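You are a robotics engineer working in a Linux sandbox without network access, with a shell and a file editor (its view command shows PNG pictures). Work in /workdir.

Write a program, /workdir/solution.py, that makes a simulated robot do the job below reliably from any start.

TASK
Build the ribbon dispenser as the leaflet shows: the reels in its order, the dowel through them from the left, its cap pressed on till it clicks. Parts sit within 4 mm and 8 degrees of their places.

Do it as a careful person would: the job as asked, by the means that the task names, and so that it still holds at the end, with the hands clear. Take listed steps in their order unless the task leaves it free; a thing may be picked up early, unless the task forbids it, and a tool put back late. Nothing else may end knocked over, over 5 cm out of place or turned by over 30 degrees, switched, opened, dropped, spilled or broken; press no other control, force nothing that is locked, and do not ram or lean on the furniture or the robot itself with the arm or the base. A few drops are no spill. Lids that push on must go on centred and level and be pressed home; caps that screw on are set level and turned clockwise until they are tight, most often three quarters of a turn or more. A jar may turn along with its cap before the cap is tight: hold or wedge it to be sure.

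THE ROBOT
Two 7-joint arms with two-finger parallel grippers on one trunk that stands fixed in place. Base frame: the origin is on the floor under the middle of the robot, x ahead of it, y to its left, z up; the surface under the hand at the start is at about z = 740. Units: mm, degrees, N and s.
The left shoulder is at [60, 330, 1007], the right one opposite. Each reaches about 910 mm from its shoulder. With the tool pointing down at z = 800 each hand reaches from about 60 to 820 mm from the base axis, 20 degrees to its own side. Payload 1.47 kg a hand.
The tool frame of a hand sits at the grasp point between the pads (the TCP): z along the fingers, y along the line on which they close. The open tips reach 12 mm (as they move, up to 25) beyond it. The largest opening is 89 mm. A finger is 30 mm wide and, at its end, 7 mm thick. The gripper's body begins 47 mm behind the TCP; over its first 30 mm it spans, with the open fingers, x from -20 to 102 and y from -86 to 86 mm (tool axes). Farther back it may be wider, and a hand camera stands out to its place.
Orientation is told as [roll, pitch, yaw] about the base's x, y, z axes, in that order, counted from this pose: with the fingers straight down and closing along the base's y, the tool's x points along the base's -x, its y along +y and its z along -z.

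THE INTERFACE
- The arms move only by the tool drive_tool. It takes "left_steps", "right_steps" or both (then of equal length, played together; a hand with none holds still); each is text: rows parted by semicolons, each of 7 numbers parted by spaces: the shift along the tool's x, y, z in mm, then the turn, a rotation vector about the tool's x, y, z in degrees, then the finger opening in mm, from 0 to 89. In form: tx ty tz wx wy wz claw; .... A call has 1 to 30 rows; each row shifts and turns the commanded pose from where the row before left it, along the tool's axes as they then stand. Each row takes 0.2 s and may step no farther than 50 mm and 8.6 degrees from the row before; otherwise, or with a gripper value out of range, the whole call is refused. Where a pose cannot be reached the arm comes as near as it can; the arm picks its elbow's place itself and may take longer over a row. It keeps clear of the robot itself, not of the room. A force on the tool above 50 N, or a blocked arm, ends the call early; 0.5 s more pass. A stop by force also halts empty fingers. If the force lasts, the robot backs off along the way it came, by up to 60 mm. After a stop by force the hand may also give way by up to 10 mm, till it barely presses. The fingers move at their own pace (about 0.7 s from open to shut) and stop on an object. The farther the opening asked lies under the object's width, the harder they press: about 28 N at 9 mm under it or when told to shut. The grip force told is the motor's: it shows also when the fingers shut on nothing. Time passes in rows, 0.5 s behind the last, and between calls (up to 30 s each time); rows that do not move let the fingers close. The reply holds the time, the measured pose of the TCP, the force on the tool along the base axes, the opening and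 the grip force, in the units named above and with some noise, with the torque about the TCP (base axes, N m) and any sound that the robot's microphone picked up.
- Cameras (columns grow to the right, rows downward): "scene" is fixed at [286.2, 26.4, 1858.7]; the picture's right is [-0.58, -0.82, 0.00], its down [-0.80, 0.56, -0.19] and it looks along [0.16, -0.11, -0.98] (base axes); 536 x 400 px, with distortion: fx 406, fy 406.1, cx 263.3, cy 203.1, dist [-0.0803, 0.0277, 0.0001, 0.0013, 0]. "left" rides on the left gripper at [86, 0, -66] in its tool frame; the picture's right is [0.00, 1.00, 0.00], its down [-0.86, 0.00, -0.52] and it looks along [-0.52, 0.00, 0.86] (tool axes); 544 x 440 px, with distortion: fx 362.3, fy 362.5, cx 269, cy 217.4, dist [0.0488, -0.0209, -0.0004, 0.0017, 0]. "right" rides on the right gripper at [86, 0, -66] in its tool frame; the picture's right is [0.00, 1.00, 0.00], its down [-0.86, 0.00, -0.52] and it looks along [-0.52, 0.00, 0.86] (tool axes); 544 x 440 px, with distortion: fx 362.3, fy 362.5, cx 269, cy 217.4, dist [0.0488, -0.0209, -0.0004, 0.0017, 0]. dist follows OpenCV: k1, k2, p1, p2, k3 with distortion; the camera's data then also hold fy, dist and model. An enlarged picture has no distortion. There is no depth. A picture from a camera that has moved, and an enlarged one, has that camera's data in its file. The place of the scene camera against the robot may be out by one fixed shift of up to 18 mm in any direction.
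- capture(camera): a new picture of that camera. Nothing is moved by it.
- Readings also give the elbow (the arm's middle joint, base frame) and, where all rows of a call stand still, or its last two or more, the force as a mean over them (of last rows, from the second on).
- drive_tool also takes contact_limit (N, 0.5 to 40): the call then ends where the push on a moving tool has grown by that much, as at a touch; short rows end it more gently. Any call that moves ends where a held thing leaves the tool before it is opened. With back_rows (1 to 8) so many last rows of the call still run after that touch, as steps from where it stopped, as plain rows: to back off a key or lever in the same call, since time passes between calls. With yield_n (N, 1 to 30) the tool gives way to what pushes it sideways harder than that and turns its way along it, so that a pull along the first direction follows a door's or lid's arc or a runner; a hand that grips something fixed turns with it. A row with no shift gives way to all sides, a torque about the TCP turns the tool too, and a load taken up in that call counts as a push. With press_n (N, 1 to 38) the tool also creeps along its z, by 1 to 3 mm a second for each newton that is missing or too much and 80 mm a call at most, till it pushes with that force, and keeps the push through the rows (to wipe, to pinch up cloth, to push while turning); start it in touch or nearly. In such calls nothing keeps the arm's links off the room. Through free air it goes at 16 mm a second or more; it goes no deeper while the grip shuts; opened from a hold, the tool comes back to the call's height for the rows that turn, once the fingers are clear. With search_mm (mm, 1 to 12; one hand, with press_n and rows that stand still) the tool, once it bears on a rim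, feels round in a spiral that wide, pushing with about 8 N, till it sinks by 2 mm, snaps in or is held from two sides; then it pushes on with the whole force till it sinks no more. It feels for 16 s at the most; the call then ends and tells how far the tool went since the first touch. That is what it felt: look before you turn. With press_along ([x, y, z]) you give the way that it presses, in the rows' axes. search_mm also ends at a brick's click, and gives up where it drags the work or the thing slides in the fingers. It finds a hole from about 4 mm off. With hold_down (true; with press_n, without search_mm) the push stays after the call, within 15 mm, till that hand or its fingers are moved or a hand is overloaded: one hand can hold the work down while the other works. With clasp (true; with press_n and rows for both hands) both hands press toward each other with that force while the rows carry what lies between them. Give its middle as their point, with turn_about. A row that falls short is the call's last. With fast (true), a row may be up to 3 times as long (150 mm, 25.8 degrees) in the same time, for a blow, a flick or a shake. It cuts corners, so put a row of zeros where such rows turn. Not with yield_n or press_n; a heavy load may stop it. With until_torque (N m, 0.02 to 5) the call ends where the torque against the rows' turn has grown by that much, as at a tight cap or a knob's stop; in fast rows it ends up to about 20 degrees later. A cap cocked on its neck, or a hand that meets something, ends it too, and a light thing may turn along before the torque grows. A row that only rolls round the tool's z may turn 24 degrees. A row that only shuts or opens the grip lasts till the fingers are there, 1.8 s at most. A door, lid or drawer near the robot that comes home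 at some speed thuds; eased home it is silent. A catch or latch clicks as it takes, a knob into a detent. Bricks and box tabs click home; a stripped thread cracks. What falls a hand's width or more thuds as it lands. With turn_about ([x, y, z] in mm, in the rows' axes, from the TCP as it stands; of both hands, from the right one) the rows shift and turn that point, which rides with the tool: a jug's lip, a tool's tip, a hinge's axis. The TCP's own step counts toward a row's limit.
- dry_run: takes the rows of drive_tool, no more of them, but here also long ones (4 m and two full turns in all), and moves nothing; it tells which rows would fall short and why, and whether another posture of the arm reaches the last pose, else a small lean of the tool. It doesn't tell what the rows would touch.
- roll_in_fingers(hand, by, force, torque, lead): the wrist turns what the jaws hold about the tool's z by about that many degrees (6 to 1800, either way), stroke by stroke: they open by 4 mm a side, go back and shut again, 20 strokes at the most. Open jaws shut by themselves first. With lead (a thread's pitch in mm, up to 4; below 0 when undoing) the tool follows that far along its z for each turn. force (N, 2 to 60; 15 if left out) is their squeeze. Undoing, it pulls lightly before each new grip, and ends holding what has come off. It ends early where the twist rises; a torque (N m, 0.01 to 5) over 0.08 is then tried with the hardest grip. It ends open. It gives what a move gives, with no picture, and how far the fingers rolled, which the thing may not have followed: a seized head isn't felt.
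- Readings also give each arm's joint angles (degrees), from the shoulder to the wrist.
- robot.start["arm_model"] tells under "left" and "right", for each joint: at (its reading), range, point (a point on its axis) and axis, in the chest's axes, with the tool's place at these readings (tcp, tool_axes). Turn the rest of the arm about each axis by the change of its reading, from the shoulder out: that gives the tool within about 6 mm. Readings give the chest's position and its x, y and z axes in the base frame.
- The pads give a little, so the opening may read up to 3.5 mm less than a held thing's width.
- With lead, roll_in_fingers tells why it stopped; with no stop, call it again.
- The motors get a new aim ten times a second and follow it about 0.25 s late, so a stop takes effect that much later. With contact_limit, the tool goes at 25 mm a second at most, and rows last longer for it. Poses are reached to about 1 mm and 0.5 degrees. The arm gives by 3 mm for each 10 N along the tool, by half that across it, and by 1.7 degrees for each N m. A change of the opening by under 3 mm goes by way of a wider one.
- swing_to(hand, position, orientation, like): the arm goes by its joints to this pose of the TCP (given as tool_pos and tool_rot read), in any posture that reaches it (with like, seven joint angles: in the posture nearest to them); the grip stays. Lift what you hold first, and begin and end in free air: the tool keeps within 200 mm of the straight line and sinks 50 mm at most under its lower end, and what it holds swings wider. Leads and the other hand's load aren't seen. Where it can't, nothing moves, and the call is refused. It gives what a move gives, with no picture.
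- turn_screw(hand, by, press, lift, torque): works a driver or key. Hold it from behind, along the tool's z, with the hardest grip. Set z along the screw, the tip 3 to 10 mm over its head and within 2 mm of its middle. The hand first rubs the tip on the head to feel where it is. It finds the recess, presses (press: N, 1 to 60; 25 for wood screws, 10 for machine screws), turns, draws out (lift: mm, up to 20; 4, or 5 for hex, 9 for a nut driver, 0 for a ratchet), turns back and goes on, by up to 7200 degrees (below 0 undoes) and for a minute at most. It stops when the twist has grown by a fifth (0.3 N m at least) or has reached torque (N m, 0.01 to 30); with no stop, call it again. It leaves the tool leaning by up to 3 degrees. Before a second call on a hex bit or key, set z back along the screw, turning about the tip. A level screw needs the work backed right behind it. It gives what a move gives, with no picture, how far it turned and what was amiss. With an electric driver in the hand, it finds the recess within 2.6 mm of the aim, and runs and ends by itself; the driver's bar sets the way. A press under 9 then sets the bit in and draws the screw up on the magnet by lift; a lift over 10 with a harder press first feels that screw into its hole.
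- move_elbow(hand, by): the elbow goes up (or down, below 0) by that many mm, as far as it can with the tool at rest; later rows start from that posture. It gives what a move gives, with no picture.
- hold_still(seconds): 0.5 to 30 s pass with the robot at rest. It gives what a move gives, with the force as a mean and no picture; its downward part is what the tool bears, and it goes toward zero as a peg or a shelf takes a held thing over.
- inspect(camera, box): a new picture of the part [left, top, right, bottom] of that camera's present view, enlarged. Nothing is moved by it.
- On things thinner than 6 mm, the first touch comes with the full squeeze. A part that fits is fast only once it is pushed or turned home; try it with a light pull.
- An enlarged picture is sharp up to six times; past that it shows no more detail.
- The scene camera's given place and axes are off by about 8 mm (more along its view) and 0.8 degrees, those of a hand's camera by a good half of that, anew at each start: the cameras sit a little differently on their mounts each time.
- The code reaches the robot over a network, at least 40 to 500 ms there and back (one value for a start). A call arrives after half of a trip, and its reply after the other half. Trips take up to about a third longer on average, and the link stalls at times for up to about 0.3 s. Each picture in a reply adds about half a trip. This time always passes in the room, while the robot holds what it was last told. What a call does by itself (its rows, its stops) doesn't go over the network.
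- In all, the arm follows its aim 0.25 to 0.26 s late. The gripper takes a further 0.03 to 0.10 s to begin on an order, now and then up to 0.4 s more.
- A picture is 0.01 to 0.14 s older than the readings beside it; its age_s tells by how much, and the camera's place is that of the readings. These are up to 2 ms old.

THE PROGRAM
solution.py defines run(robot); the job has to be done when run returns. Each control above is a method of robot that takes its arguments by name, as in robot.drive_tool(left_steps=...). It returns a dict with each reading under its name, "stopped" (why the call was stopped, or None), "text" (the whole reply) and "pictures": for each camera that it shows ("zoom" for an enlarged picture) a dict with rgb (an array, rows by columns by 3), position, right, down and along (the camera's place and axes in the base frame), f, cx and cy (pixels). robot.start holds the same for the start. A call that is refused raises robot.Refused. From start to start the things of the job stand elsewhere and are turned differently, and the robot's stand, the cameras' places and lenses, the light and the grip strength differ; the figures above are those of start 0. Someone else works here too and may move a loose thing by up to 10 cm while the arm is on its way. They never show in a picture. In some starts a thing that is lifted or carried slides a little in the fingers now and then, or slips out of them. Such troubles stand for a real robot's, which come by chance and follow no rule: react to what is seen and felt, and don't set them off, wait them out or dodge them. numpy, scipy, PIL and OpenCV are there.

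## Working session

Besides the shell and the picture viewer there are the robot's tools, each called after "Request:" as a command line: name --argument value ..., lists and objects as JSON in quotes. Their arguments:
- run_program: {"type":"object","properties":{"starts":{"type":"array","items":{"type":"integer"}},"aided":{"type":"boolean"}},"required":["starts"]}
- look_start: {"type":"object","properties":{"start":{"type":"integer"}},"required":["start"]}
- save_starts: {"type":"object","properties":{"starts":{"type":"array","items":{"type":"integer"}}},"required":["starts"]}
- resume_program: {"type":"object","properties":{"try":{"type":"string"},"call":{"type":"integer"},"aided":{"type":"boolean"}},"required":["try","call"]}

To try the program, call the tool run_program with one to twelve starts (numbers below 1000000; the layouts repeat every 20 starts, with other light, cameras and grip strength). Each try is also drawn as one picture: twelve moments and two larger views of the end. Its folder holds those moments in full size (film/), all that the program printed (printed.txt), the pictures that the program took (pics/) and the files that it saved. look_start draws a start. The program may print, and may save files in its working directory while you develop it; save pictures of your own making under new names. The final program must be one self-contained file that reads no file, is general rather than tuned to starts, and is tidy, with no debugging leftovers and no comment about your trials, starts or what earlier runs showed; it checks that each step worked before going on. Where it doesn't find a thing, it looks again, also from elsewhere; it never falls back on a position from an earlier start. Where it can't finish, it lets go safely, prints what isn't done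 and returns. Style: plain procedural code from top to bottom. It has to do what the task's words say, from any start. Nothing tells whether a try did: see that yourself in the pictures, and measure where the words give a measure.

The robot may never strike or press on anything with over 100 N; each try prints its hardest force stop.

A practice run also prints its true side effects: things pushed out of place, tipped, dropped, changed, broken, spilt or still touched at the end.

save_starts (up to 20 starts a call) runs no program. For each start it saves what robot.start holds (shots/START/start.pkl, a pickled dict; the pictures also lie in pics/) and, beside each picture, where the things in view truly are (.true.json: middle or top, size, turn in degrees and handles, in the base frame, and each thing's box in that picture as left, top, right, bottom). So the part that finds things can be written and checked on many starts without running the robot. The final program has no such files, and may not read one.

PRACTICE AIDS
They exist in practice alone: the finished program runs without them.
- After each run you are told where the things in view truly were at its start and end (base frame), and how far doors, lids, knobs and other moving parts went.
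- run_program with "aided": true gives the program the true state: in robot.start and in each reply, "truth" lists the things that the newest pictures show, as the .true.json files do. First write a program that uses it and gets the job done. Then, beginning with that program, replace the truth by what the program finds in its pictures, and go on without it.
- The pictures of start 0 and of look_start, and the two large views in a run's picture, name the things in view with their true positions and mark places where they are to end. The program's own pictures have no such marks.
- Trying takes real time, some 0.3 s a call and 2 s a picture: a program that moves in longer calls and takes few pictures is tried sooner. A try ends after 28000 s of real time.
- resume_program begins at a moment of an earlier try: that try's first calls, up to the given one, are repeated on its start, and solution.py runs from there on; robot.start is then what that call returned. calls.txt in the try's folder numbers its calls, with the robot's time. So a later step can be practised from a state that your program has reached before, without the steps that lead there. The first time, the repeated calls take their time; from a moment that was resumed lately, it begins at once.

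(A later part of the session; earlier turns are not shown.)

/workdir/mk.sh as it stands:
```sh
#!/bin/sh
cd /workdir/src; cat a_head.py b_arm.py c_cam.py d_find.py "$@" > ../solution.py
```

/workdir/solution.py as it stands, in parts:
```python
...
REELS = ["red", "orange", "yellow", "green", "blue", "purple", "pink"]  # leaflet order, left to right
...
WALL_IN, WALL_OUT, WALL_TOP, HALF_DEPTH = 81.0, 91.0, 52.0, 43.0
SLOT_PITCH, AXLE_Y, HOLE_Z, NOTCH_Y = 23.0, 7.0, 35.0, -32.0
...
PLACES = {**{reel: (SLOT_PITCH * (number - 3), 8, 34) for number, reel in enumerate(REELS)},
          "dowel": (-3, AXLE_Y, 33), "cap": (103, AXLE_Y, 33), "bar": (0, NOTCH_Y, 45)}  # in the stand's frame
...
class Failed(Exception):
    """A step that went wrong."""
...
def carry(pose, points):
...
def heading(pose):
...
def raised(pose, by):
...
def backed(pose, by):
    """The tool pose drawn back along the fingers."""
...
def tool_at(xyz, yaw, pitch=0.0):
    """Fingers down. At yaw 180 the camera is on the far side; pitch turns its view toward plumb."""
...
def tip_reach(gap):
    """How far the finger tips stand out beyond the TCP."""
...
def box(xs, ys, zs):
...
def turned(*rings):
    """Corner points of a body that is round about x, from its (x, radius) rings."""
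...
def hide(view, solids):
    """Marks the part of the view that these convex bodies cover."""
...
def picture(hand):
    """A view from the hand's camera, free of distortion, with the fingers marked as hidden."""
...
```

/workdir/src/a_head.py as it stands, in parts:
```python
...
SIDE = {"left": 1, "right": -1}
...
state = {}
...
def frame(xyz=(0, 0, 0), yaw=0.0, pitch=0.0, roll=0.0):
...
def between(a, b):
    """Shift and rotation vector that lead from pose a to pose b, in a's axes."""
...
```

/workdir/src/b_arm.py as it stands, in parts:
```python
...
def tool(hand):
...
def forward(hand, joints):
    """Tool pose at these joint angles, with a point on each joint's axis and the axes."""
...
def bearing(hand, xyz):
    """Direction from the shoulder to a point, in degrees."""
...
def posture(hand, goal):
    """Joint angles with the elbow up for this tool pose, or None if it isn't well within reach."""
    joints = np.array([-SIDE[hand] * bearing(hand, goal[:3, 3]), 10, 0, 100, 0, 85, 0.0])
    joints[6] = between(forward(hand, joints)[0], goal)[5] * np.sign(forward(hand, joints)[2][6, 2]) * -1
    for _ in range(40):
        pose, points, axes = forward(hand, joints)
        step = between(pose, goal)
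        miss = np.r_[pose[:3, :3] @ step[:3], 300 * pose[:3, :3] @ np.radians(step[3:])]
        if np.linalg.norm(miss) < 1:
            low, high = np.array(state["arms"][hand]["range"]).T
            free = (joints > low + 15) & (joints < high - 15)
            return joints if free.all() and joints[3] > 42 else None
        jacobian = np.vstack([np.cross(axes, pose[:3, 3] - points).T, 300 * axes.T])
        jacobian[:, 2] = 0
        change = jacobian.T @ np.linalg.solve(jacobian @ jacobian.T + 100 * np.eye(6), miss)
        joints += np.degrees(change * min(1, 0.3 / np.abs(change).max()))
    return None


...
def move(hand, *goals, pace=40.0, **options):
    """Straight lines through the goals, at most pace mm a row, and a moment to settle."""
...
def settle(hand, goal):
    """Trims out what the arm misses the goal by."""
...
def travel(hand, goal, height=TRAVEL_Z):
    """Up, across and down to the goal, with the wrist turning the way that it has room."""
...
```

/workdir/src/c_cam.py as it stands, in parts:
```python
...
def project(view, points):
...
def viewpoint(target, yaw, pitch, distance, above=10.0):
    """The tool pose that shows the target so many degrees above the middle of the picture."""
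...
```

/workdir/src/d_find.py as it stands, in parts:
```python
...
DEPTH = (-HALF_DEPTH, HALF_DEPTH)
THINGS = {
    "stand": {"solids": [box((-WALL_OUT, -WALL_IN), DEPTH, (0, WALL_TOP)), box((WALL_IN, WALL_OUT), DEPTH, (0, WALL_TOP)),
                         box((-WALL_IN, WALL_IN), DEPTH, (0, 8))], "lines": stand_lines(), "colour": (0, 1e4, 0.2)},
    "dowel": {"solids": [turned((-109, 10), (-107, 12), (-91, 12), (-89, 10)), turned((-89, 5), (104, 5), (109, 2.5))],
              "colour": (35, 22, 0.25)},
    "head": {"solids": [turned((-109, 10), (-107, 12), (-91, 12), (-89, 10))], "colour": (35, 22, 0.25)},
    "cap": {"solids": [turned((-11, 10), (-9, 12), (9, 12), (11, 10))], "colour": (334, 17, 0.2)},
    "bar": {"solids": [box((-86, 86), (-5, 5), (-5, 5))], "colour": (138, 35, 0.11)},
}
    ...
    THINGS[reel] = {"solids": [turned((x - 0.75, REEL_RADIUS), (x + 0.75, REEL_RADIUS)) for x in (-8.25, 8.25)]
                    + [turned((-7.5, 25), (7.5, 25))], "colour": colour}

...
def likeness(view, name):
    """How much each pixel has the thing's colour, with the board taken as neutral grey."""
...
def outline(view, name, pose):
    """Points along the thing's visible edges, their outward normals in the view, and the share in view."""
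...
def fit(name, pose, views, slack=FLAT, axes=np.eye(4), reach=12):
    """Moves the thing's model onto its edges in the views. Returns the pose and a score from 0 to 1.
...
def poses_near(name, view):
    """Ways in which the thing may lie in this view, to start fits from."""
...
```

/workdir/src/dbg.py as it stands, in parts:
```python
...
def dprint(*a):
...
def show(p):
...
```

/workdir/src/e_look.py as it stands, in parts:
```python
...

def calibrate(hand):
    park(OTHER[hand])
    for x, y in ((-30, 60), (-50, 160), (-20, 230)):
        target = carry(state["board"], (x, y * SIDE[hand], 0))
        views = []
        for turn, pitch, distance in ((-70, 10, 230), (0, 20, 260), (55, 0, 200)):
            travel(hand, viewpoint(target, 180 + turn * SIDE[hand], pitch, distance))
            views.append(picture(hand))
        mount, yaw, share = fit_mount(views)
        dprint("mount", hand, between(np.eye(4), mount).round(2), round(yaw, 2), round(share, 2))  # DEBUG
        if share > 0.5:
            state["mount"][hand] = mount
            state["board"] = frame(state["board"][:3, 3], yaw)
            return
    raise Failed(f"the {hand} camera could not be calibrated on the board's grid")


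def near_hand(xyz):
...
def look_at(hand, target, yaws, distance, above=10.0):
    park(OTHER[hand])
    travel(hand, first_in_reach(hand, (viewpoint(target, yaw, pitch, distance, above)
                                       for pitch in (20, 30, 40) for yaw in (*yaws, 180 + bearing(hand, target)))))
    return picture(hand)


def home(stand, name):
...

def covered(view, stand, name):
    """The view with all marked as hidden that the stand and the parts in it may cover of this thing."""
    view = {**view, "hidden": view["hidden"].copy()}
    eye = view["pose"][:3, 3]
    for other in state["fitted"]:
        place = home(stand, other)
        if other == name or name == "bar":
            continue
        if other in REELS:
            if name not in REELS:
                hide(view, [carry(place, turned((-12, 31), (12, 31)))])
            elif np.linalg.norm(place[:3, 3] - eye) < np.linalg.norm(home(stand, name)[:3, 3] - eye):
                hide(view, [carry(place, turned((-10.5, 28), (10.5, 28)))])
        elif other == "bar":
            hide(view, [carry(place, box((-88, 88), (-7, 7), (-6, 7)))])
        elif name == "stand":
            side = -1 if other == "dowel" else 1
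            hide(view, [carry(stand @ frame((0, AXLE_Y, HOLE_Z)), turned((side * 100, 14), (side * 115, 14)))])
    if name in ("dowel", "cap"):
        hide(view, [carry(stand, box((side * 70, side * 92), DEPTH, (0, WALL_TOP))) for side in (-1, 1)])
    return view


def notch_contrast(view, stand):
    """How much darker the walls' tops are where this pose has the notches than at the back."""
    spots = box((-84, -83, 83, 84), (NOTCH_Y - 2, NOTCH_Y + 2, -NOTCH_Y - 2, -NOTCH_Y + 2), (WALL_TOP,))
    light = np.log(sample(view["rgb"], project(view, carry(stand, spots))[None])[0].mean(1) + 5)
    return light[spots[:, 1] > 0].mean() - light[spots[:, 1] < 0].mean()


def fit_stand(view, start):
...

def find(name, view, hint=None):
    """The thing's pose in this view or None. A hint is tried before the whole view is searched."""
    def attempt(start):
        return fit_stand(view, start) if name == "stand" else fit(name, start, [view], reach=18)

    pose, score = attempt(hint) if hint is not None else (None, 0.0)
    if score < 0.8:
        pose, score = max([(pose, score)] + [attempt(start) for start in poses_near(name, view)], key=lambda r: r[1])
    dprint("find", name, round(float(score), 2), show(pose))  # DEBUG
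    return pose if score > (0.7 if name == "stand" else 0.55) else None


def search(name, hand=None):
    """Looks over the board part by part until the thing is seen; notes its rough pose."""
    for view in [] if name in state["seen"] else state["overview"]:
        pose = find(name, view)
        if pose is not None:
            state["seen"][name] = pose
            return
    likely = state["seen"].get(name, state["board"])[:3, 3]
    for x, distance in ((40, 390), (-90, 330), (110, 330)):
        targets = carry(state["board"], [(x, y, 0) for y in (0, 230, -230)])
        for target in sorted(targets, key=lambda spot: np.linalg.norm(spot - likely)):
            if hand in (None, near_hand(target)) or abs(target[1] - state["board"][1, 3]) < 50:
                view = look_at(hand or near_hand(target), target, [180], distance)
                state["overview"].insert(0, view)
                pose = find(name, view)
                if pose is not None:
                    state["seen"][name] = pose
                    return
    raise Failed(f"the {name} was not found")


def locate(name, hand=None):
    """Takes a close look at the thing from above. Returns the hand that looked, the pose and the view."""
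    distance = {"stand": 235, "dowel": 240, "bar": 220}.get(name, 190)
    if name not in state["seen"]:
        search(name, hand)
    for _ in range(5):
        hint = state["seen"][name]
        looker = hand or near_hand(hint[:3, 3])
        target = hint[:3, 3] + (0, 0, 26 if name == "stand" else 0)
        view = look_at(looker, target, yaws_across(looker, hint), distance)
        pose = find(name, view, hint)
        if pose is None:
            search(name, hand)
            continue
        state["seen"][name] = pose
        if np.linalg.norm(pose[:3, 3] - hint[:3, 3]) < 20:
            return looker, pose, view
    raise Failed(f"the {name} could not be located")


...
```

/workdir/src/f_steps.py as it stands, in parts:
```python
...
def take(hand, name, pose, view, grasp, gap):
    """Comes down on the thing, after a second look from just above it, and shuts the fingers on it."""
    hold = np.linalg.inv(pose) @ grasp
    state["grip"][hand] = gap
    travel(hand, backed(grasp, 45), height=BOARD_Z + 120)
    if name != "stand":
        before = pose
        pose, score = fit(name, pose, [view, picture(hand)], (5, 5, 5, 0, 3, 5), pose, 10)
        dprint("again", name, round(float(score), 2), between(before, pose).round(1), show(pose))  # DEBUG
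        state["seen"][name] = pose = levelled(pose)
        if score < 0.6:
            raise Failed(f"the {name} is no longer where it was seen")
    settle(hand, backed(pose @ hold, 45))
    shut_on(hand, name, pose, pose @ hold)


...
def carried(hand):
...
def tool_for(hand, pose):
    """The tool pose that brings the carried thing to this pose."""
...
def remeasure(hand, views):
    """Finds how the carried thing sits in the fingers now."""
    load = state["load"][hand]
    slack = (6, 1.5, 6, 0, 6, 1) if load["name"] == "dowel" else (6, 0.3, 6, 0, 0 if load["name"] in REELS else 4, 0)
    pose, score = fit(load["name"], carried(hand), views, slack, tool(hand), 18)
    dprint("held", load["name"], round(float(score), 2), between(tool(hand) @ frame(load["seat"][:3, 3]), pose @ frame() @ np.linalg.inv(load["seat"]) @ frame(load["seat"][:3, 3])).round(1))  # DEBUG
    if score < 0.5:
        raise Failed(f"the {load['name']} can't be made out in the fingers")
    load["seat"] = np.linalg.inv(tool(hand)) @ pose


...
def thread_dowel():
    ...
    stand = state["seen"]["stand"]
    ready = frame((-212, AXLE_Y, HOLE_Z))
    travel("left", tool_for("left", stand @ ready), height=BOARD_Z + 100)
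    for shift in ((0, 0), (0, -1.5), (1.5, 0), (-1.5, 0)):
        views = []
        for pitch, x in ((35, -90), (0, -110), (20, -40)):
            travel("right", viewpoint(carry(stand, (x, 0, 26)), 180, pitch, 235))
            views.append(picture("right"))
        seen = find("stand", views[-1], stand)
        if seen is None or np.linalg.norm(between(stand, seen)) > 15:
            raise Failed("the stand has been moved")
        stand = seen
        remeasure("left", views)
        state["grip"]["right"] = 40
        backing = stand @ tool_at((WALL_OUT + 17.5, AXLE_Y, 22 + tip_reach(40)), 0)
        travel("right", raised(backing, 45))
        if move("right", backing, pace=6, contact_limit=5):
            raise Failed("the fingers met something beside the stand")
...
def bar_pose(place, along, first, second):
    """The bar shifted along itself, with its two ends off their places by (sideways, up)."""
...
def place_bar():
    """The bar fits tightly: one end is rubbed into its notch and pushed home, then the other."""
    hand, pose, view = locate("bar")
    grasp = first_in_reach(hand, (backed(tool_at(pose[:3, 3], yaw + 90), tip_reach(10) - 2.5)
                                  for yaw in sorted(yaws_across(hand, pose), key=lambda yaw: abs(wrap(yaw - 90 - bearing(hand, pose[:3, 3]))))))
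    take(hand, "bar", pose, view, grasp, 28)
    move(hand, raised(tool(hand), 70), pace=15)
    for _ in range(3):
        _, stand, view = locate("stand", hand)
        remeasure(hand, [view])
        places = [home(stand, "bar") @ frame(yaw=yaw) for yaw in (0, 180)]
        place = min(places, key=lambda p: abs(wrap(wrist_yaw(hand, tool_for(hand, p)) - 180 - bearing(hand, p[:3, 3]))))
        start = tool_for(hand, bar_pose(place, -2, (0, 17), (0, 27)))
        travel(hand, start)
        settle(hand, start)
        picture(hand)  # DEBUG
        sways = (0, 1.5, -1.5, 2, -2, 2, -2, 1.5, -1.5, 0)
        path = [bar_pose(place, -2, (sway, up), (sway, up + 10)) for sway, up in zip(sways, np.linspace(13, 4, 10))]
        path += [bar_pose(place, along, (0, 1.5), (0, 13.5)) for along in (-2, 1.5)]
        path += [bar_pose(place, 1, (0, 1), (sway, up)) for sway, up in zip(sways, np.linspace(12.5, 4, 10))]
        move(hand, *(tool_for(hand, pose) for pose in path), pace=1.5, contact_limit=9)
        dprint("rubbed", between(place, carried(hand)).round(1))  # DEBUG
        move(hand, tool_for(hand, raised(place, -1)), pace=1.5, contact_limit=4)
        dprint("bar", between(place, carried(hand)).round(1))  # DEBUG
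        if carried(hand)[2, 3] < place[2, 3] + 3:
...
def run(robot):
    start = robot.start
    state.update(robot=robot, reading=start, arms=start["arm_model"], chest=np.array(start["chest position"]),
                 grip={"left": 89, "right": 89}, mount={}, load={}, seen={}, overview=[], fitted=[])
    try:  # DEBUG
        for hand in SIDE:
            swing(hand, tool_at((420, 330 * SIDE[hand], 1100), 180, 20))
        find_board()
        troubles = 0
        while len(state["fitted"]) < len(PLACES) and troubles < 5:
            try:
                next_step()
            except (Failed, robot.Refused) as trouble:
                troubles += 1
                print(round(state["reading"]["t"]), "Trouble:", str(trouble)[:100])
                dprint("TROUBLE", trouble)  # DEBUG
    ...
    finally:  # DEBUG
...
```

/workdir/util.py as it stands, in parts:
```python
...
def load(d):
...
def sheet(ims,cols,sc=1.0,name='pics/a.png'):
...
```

View /workdir/pics/a.png

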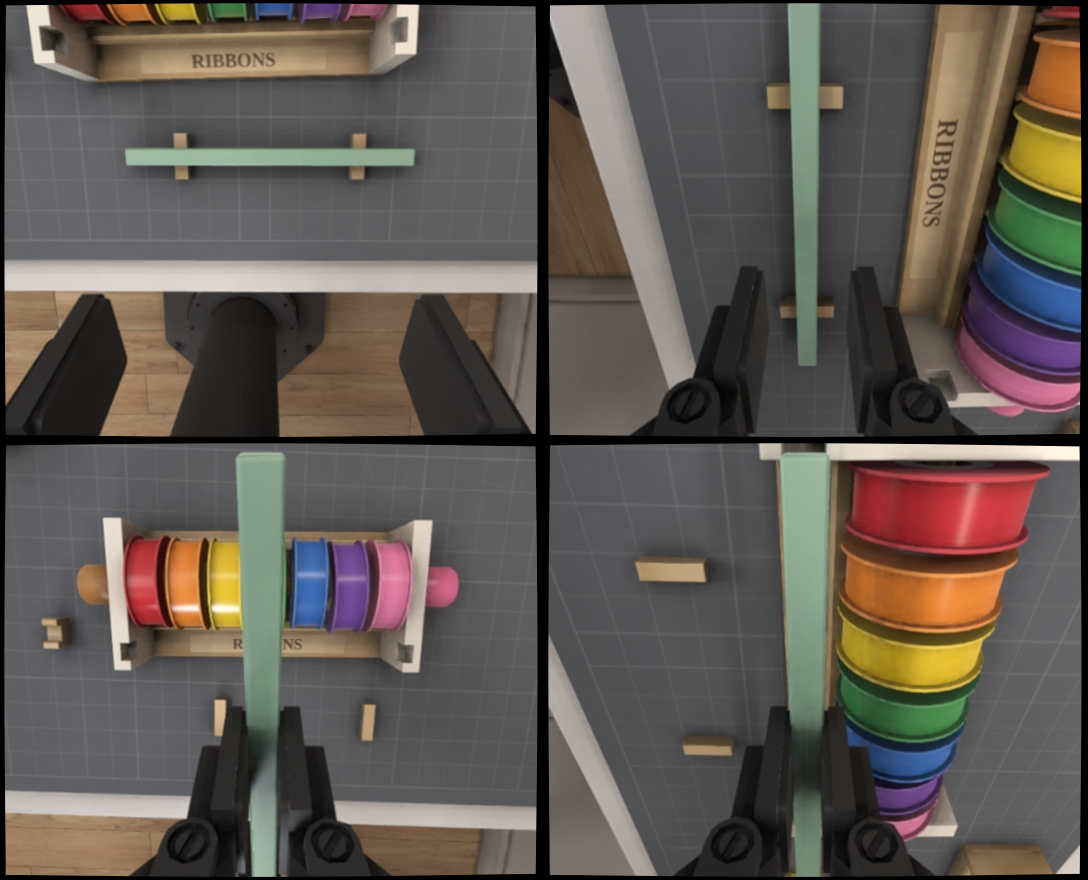

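```bash
cd /workdir; rm -f pics/a.png; cat > t13.py <<'EOF'
from t10 import *
s.dprint=lambda *a:print(*a)
def big(v,k=3):
    L=v['lens'].copy();L[:2]*=k;L[:2,2]+=(k-1)/2
    return cv2.resize(v['rgb'],None,fx=k,fy=k,interpolation=cv2.INTER_CUBIC).clip(0,255).astype(np.uint8),dict(v,lens=L)
def dr(v,vb,name,pose,im,col=(0,255,0)):
    p,n,_=s.outline(v,name,pose)
    for q in s.project(vb,p): cv2.circle(im,tuple((q*16).round().astype(int)),16,col,-1,shift=4)
def truth(v,key):
    T=v['truth']['things'] if isinstance(v['truth'],dict) else v['truth']
    return ([t for t in T if key in t['name']] or [None])[0]
if __name__=='__main__':
  V=load('011_start5'); s.state.update(board=s.frame((550,-46,748)),seen={},fitted=[])
  ims=[]
  v=V[60]; p=v['tool']@s.frame((-0.6,0,19.8),0,0,180)
  im,vb=big(v,5); dr(v,vb,'bar',p,im,(255,0,0)); ims.append(im[0:600,1100:1600])
  print(v['rgb'][40,232:292].mean(1).round()); print(s.likeness(v,'bar')[40,232:292].round(1))
  v=V[58]; p=s.frame((445.5,-66.5,761),90.3)
  im,vb=big(v,5); dr(v,vb,'bar',p,im,(255,0,0)); ims.append(im[500:1100,560:1060])
  v=V[62]; p=s.frame((504,-44,793),-88)
  im,vb=big(v,5); dr(v,vb,'bar',p,im,(255,0,0)); ims.append(im[650:1250,500:1000])
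  sheet(ims,3)
EOF
python3 t13.py
```

```text
[ 94.  94.  93.  97. 121. 149. 156. 156. 153. 149. 146. 145. 143. 143.
 144. 144. 144. 142. 144. 143. 143. 143. 142. 143. 144. 143. 144. 144.
 143. 144. 143. 144. 144. 143. 144. 143. 145. 144. 144. 143. 143. 144.
 144. 144. 145. 143. 142. 143. 140. 134. 125. 113. 103. 100.  95.  93.
  92.  94.  95.  95.]
[0.  0.  0.  0.1 0.5 0.8 1.  1.  1.  1.  1.  1.  1.  1.  1.  1.  1.  1.
 1.  1.  1.  1.  1.  1.  1.  1.  1.  1.  1.  1.  1.  1.  1.  1.  1.  1.
 1.  1.  1.  1.  1.  1.  1.  1.  1.  1.  1.  1.  1.  1.  1.  1.  0.9 0.6
 0.1 0.  0.  0.  0.  0. ]
```

View /workdir/pics/a.png

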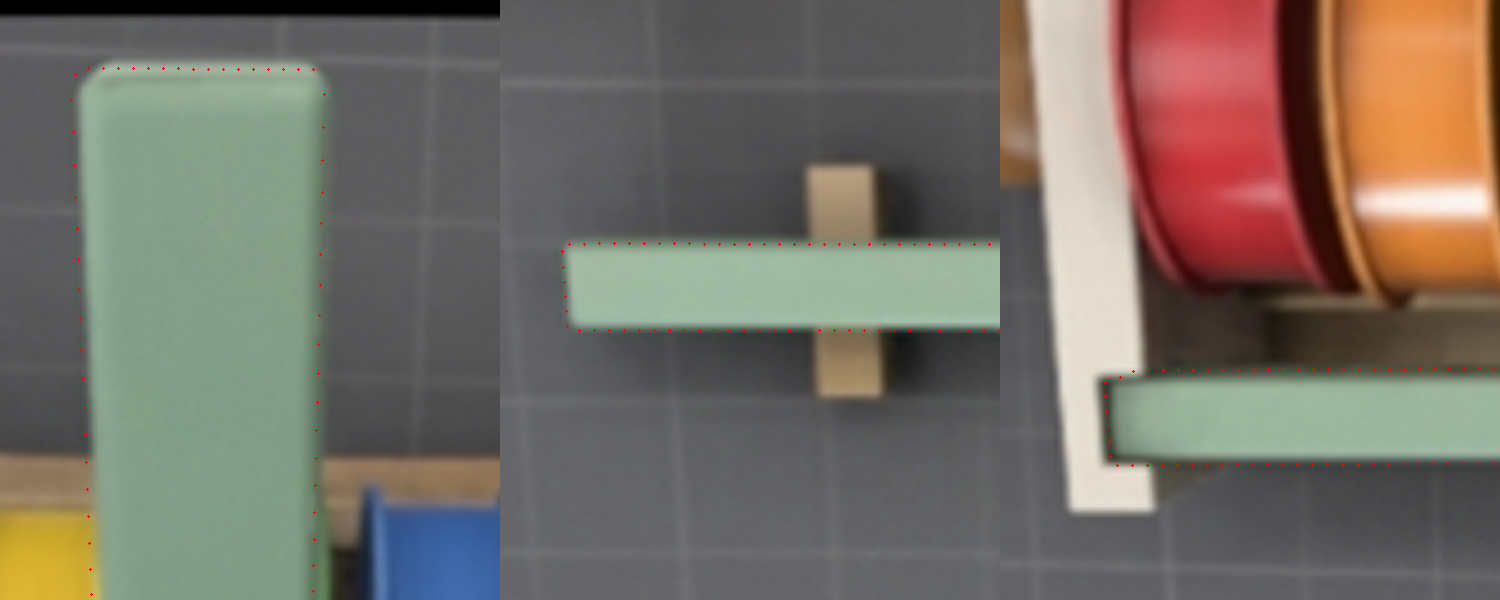

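```bash
cd /workdir; cat > t14.py <<'EOF'
import pickle,numpy as np,solution as s
st=pickle.load(open('shots/0/start.pkl','rb'))
s.state.update(arms=st['arm_model'],chest=np.array(st['chest position']))
def ik(hand,goal):
    joints = np.array([-s.SIDE[hand] * s.bearing(hand, goal[:3, 3]), 10, 0, 100, 0, 85, 0.0])
    joints[6] = s.between(s.forward(hand, joints)[0], goal)[5] * np.sign(s.forward(hand, joints)[2][6, 2]) * -1
    for it in range(40):
        pose, points, axes = s.forward(hand, joints)
        step = s.between(pose, goal)
        miss = np.r_[pose[:3, :3] @ step[:3], 300 * pose[:3, :3] @ np.radians(step[3:])]
        if np.linalg.norm(miss) < 1: break
        jacobian = np.vstack([np.cross(axes, pose[:3, 3] - points).T, 300 * axes.T])
        jacobian[:, 2] = 0
        change = jacobian.T @ np.linalg.solve(jacobian @ jacobian.T + 100 * np.eye(6), miss)
        joints += np.degrees(change * min(1, 0.3 / np.abs(change).max()))
    return it,joints.round(),np.linalg.norm(miss).round(1),points[3].round(),points[5].round()
for x in (447,400,345,286):
  for pitch in (0,10,20):
    g=s.viewpoint(np.array([x,-360,764]),180,pitch,190)
    print(x,pitch,g[:3,3].round(),*ik('right',g))
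print(st['arm_model']['right']['range'])
EOF
python3 t14.py; python3 -c "
import json
for k in range(20):
    T={x['name']:x for x in json.load(open(f'/workdir/shots/{k}/pics/000_scene.true.json'))['things']}
    b=T.get('grey project board'); st=T.get('ribbon stand')
    print(k,b and b['centre'][:2],st and (st['centre'][:2],st['yaw']),end=' | ')
"
```

```text
447 0 [ 430. -360.  875.] 4 [ -5. -11.   0. 145.  -0.  46.  -5.] 0.0 [  55. -330. 1305.] [ 354. -354. 1122.]
447 10 [ 411. -360.  870.] 5 [ -5. -21.   0. 158.   2.  33.  -7.] 0.0 [   5. -325. 1299.] [ 293. -351. 1100.]
447 20 [ 393. -360.  863.] 6 [ -5. -29.   0. 170.   6.  19. -10.] 0.0 [ -34. -321. 1289.] [ 238. -346. 1069.]
400 0 [ 383. -360.  875.] 4 [ -5. -21.   0. 154.  -0.  47.  -5.] 0.0 [   5. -325. 1299.] [ 307. -353. 1122.]
400 10 [ 364. -360.  870.] 5 [ -6. -32.   0. 166.   2.  36.  -8.] 0.0 [ -52. -318. 1282.] [ 247. -350. 1100.]
400 20 [ 346. -360.  863.] 6 [ -7. -44.   0. 179.   5.  26. -11.] 0.0 [-105. -311. 1254.] [ 191. -346. 1069.]
345 0 [ 328. -360.  875.] 5 [ -6. -34.   0. 163.  -0.  51.  -6.] 0.0 [ -60. -317. 1279.] [ 252. -352. 1122.]
345 10 [ 309. -360.  870.] 6 [ -8. -50.   0. 175.   2.  45.  -9.] 0.0 [-129. -304. 1235.] [ 192. -348. 1100.]
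345 20 [ 291. -360.  863.] 7 [-10. -73.   0. 188.   5.  46. -13.] 0.1 [-202. -284. 1140.] [ 137. -344. 1069.]
286 0 [ 269. -360.  875.] 6 [ -8. -52.   0. 173.  -0.  60.  -8.] 0.0 [-138. -302. 1227.] [ 193. -349. 1122.]
286 10 [ 250. -360.  870.] 7 [-11. -78.   0. 184.   2.  64. -12.] 0.1 [-211. -277. 1119.] [ 134. -344. 1100.]
286 20 [ 232. -360.  863.] 10 [ -20. -132.    0.  196.    7.   97.  -18.] 0.4 [-178. -246.  849.] [  80. -337. 1070.]
[[-175.0, 175.0], [-116.0, 118.0], [-175.0, 175.0], [-3.0, 181.0], [-175.0, 175.0], [-95.0, 178.0], [-175.0, 175.0]]
0 [492.0, -118.0] ([544.0, -100.0], 84.0) | 1 [391.0, -12.0] ([474.0, -91.0], 68.0) | 2 [553.0, -75.0] ([621.0, -157.0], -72.0) | 3 [604.0, -80.0] ([652.0, -63.0], -152.0) | 4 None ([592.0, -76.0], -91.0) | 5 [550.0, -46.0] ([564.0, -156.0], 87.0) | 6 None ([682.0, -158.0], 4.0) | 7 [399.0, -104.0] ([461.0, -131.0], 87.0) | 8 [541.0, -11.0] ([540.0, -34.0], 91.0) | 9 [495.0, -112.0] ([620.0, -44.0], -93.0) | 10 [543.0, -8.0] ([664.0, -49.0], -83.0) | 11 [448.0, -23.0] ([517.0, 8.0], 76.0) | 12 [447.0, 0.0] ([495.0, -106.0], -171.0) | 13 [448.0, -81.0] ([524.0, -163.0], 163.0) | 14 [448.0, -162.0] ([529.0, -182.0], 66.0) | 15 [495.0, -31.0] ([519.0, -76.0], 77.0) | 16 None ([596.0, -166.0], 37.0) | 17 [446.0, -18.0] ([490.0, 44.0], -100.0) | 18 [447.0, 126.0] ([521.0, 186.0], -96.0) | 19 [398.0, -56.0] ([488.0, -2.0], 105.0) | 
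```

```bash
cd /workdir; rm -f pics/a.png; for k in 0 2 5; do grep -E "picture|^again" runs/011_start$k/log.txt | grep -B2 again | grep -v "^--" | paste - - - | awk '{print $2,$5,$8,$9}' | tr '\n' ';'; echo; done; cat > t15.py <<'EOF'
from t13 import *
V=load('011_start0'); s.state.update(board=s.frame((492,-118,748)),seen={},fitted=[])
import sys
ims=[]
for i,n in eval(sys.argv[1]):
    v=V[i]; t=truth(v,n); p=s.frame(np.array(t['centre'])+(0,0,.5),90)
    p,sc=s.fit(n,p,[v],(5,5,0,0,0,5),p,10); print(n,sc)
    c=s.project(v,p[:3,3]).round().astype(int)*3
    im,vb=big(v,3); lk=cv2.resize(s.likeness(v,n),None,fx=3,fy=3)*255; dr(v,vb,n,p,im,(255,255,255)); sl=np.s_[max(0,c[1]-230):c[1]+230,c[0]-150:c[0]+150]
    ims+=[im[sl],lk[sl]]
sheet(ims,4)
EOF
```

```text
15 16 red 0.98;21 22 orange 0.72;25 26 yellow 0.93;29 30 green 0.75;33 34 blue 0.98;37 38 purple 0.99;41 42 pink 0.88;45 46 dowel 0.95;
14 15 red 0.91;18 19 orange 0.97;23 24 yellow 0.93;27 28 green 0.89;34 35 blue 0.99;38 39 purple 0.96;42 43 pink 0.96;48 49 dowel 0.82;54 55 cap 0.99;59 60 bar 0.99;
14 15 red 0.98;21 22 orange 0.93;25 26 yellow 0.94;29 30 green 0.84;33 34 blue 0.97;37 38 purple 0.95;41 42 pink 0.93;47 48 dowel 0.91;53 54 cap 0.98;58 59 bar 1.0;
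```

```bash
cd /workdir; python3 t15.py "[(21,'orange'),(22,'orange'),(29,'green'),(30,'green')]"
```

```text
orange 0.9269322
orange 0.9656542
green 0.70007664
green 0.8117443
```

View /workdir/pics/a.png

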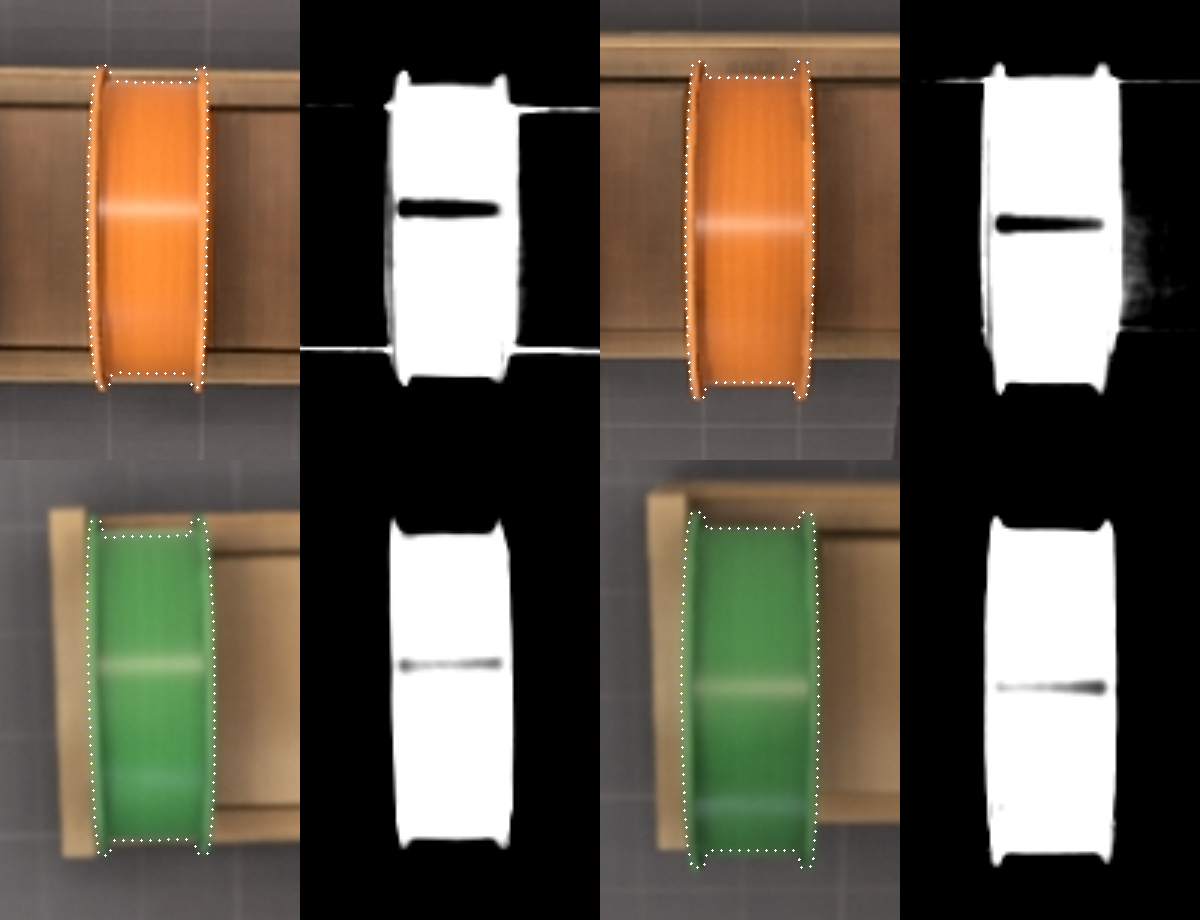

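```bash
cd /workdir; cat > ed.py <<'EOF'
def sub(path, a, b):
    path = '/workdir/src/' + path
    s = open(path).read(); assert s.count(a) == 1, (path, a, s.count(a)); open(path, 'w').write(s.replace(a, b))
def cut(path, a, b, new):
    path = '/workdir/src/' + path
    s = open(path).read(); i = s.index(a); j = s.index(b, i) if b else len(s); open(path, 'w').write(s[:i] + new + s[j:])
EOF
python3 - <<'EOF'
from ed import *
sub('d_find.py', '''"bar": {"solids": [box((-86, 86), (-5, 5), (-5, 5))], "colour": (138, 35, 0.11)},''',
 '''"bar": {"solids": [np.vstack([box(*(((86, 5, 5) - 1.0 + np.eye(3)[k])[:, None] * (-1, 1))) for k in range(3)])],
            "colour": (138, 35, 0.11)},'''.replace('((86, 5, 5) - 1.0 + np.eye(3)[k])', '(np.eye(3)[k] + (85, 4, 4))'))
sub('d_find.py', 'turned((-7.5, 25), (7.5, 25))', 'turned((-7.5, 25.4), (7.5, 25.4))')
sub('b_arm.py', 'return joints if free.all() and joints[3] > 42 else None', 'return joints if free.all() and joints[3] > 42 and points[5, 0] > 150 else None')
sub('e_look.py', 'for pitch in (20, 30, 40) for yaw', 'for pitch in (20, 30, 10, 0, 40, -15) for yaw')
cut('e_look.py', 'def covered(', 'def notch_contrast', '''def covered(view, stand, name):
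    """The view with all marked as hidden that the parts in the stand may cover of this thing."""
    view = {**view, "hidden": view["hidden"].copy()}
    eye = view["pose"][:3, 3]
    for other in state["fitted"]:
        place = home(stand, other)
        if other == name:
            continue
        if other in REELS and name in REELS:
            if np.linalg.norm(place[:3, 3] - eye) < np.linalg.norm(home(stand, name)[:3, 3] - eye):
                hide(view, [carry(place, turned((-10.5, 28), (10.5, 28)))])
        elif other in REELS:
            hide(view, [carry(place, turned((-12, 30), (12, 30)))])
        elif other == "bar":
            hide(view, [carry(place, box((-88, 88), (-7, 7), (-6, 7)))])
        elif name == "stand":
            side = -1 if other == "dowel" else 1
            hide(view, [carry(stand @ frame((0, AXLE_Y, HOLE_Z)), turned((side * 100, 14), (side * 115, 14)))])
    if name in ("dowel", "cap"):
        hide(view, [carry(stand, box((side * 70, side * 92), DEPTH, (0, WALL_TOP))) for side in (-1, 1)])
    return view


''')
cut('e_look.py', 'def find(', 'def locate', '''def find(name, view, hint=None):
    """The thing's likeliest pose in this view and a score, which is 0 if it isn't there.

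    A hint is tried before the whole view is searched."""
    def attempt(start):
        return fit_stand(view, start) if name == "stand" else fit(name, start, [view], reach=18)

    if name != "stand" and state["fitted"]:
        view = covered(view, state["seen"]["stand"], name)
    pose, score = attempt(hint) if hint is not None else (None, 0.0)
    if score < 0.8:
        pose, score = max([(pose, score)] + [attempt(start) for start in poses_near(name, view)], key=lambda r: r[1])
    dprint("find", name, round(float(score), 2), show(pose))  # DEBUG
    return pose, score * (score > (0.7 if name == "stand" else 0.55))


def survey():
    """Notes the rough poses of all things that three views over the board show."""
    views = []
    for y in (-230, 0, 230):
        target = carry(state["board"], (30, y, 0))
        views.append(look_at(near_hand(target), target, [180], 400))
    for name in ("stand", *PLACES):
        pose, score = max((find(name, view) for view in views), key=lambda result: result[1])
        if score:
            state["seen"][name] = pose


def search(name, hand=None):
    """Looks over the board part by part until the thing is seen; notes its rough pose."""
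    likely = state["seen"].get(name, state["board"])[:3, 3]
    for x, distance in ((30, 390), (-90, 330), (110, 330)):
        targets = carry(state["board"], [(x, y, 0) for y in (0, 230, -230)])
        for target in sorted(targets, key=lambda spot: np.linalg.norm(spot - likely)):
            if hand in (None, near_hand(target)) or abs(target[1] - state["board"][1, 3]) < 50:
                pose, score = find(name, look_at(hand or near_hand(target), target, [180], distance))
                if score:
                    state["seen"][name] = pose
                    return
    raise Failed(f"the {name} was not found")


''')
sub('e_look.py', '''        pose = find(name, view, hint)
        if pose is None:''', '''        pose, score = find(name, view, hint)
        if not score:''')
sub('f_steps.py', '''        seen = find("stand", views[-1], stand)
        if seen is None or''', '''        seen, score = find("stand", views[-1], stand)
        if not score or''')
sub('f_steps.py', 'if score < 0.6:\n            raise Failed(f"the {name} is no longer', 'if score < 0.5:\n            raise Failed(f"the {name} is no longer')
sub('f_steps.py', '''            calibrate(hand)
''', '''            calibrate(hand)
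    if not state["seen"]:
        survey()
''')
sub('f_steps.py', ' overview=[],', '')
sub('f_steps.py', '''backed(tool_at(pose[:3, 3], yaw + 90), tip_reach(10) - 2.5)''', '''tool_at(pose[:3, 3], yaw + 90) @ frame((8, 0, 3.5 - tip_reach(10)))''')
sub('f_steps.py', '''        start = tool_for(hand, bar_pose(place, -2, (0, 17), (0, 27)))
        travel(hand, start)
        settle(hand, start)
        picture(hand)  # DEBUG
''', '''        # Laid across the walls in front of the notches, the bar comes level at a known height.
        across = frame(stand[:3, :3] @ (0, -6, WALL_TOP + 5 - PLACES["bar"][2])) @ place
        travel(hand, tool_for(hand, raised(across, 14)))
        if not move(hand, tool_for(hand, raised(across, -8)), pace=1.5, contact_limit=5):
            continue
        dprint("touch", between(across, carried(hand)).round(1))  # DEBUG
        across[:2, 3] = carried(hand)[:2, 3]
        state["load"][hand]["seat"] = np.linalg.inv(tool(hand)) @ frame(across[:3, 3], heading(carried(hand)))
        start = tool_for(hand, bar_pose(place, -2, (0, 17), (0, 27)))
        move(hand, raised(tool(hand), 8), start)
        settle(hand, start)
''')
EOF
grep -n '"bar": {' -A1 src/d_find.py; ./mk.sh e_look.py dbg.py f_steps.py; python3 -c "
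import solution as s; print(s.THINGS['bar']['solids'][0][::8])"
```

```text
22:    "bar": {"solids": [np.vstack([box(*((np.eye(3)[k] + (85, 4, 4))[:, None] * (-1, 1))) for k in range(3)])],
23-            "colour": (138, 35, 0.11)},
[[-86.  -4.  -4.]
 [-85.  -5.  -4.]
 [-85.  -4.  -5.]]
```

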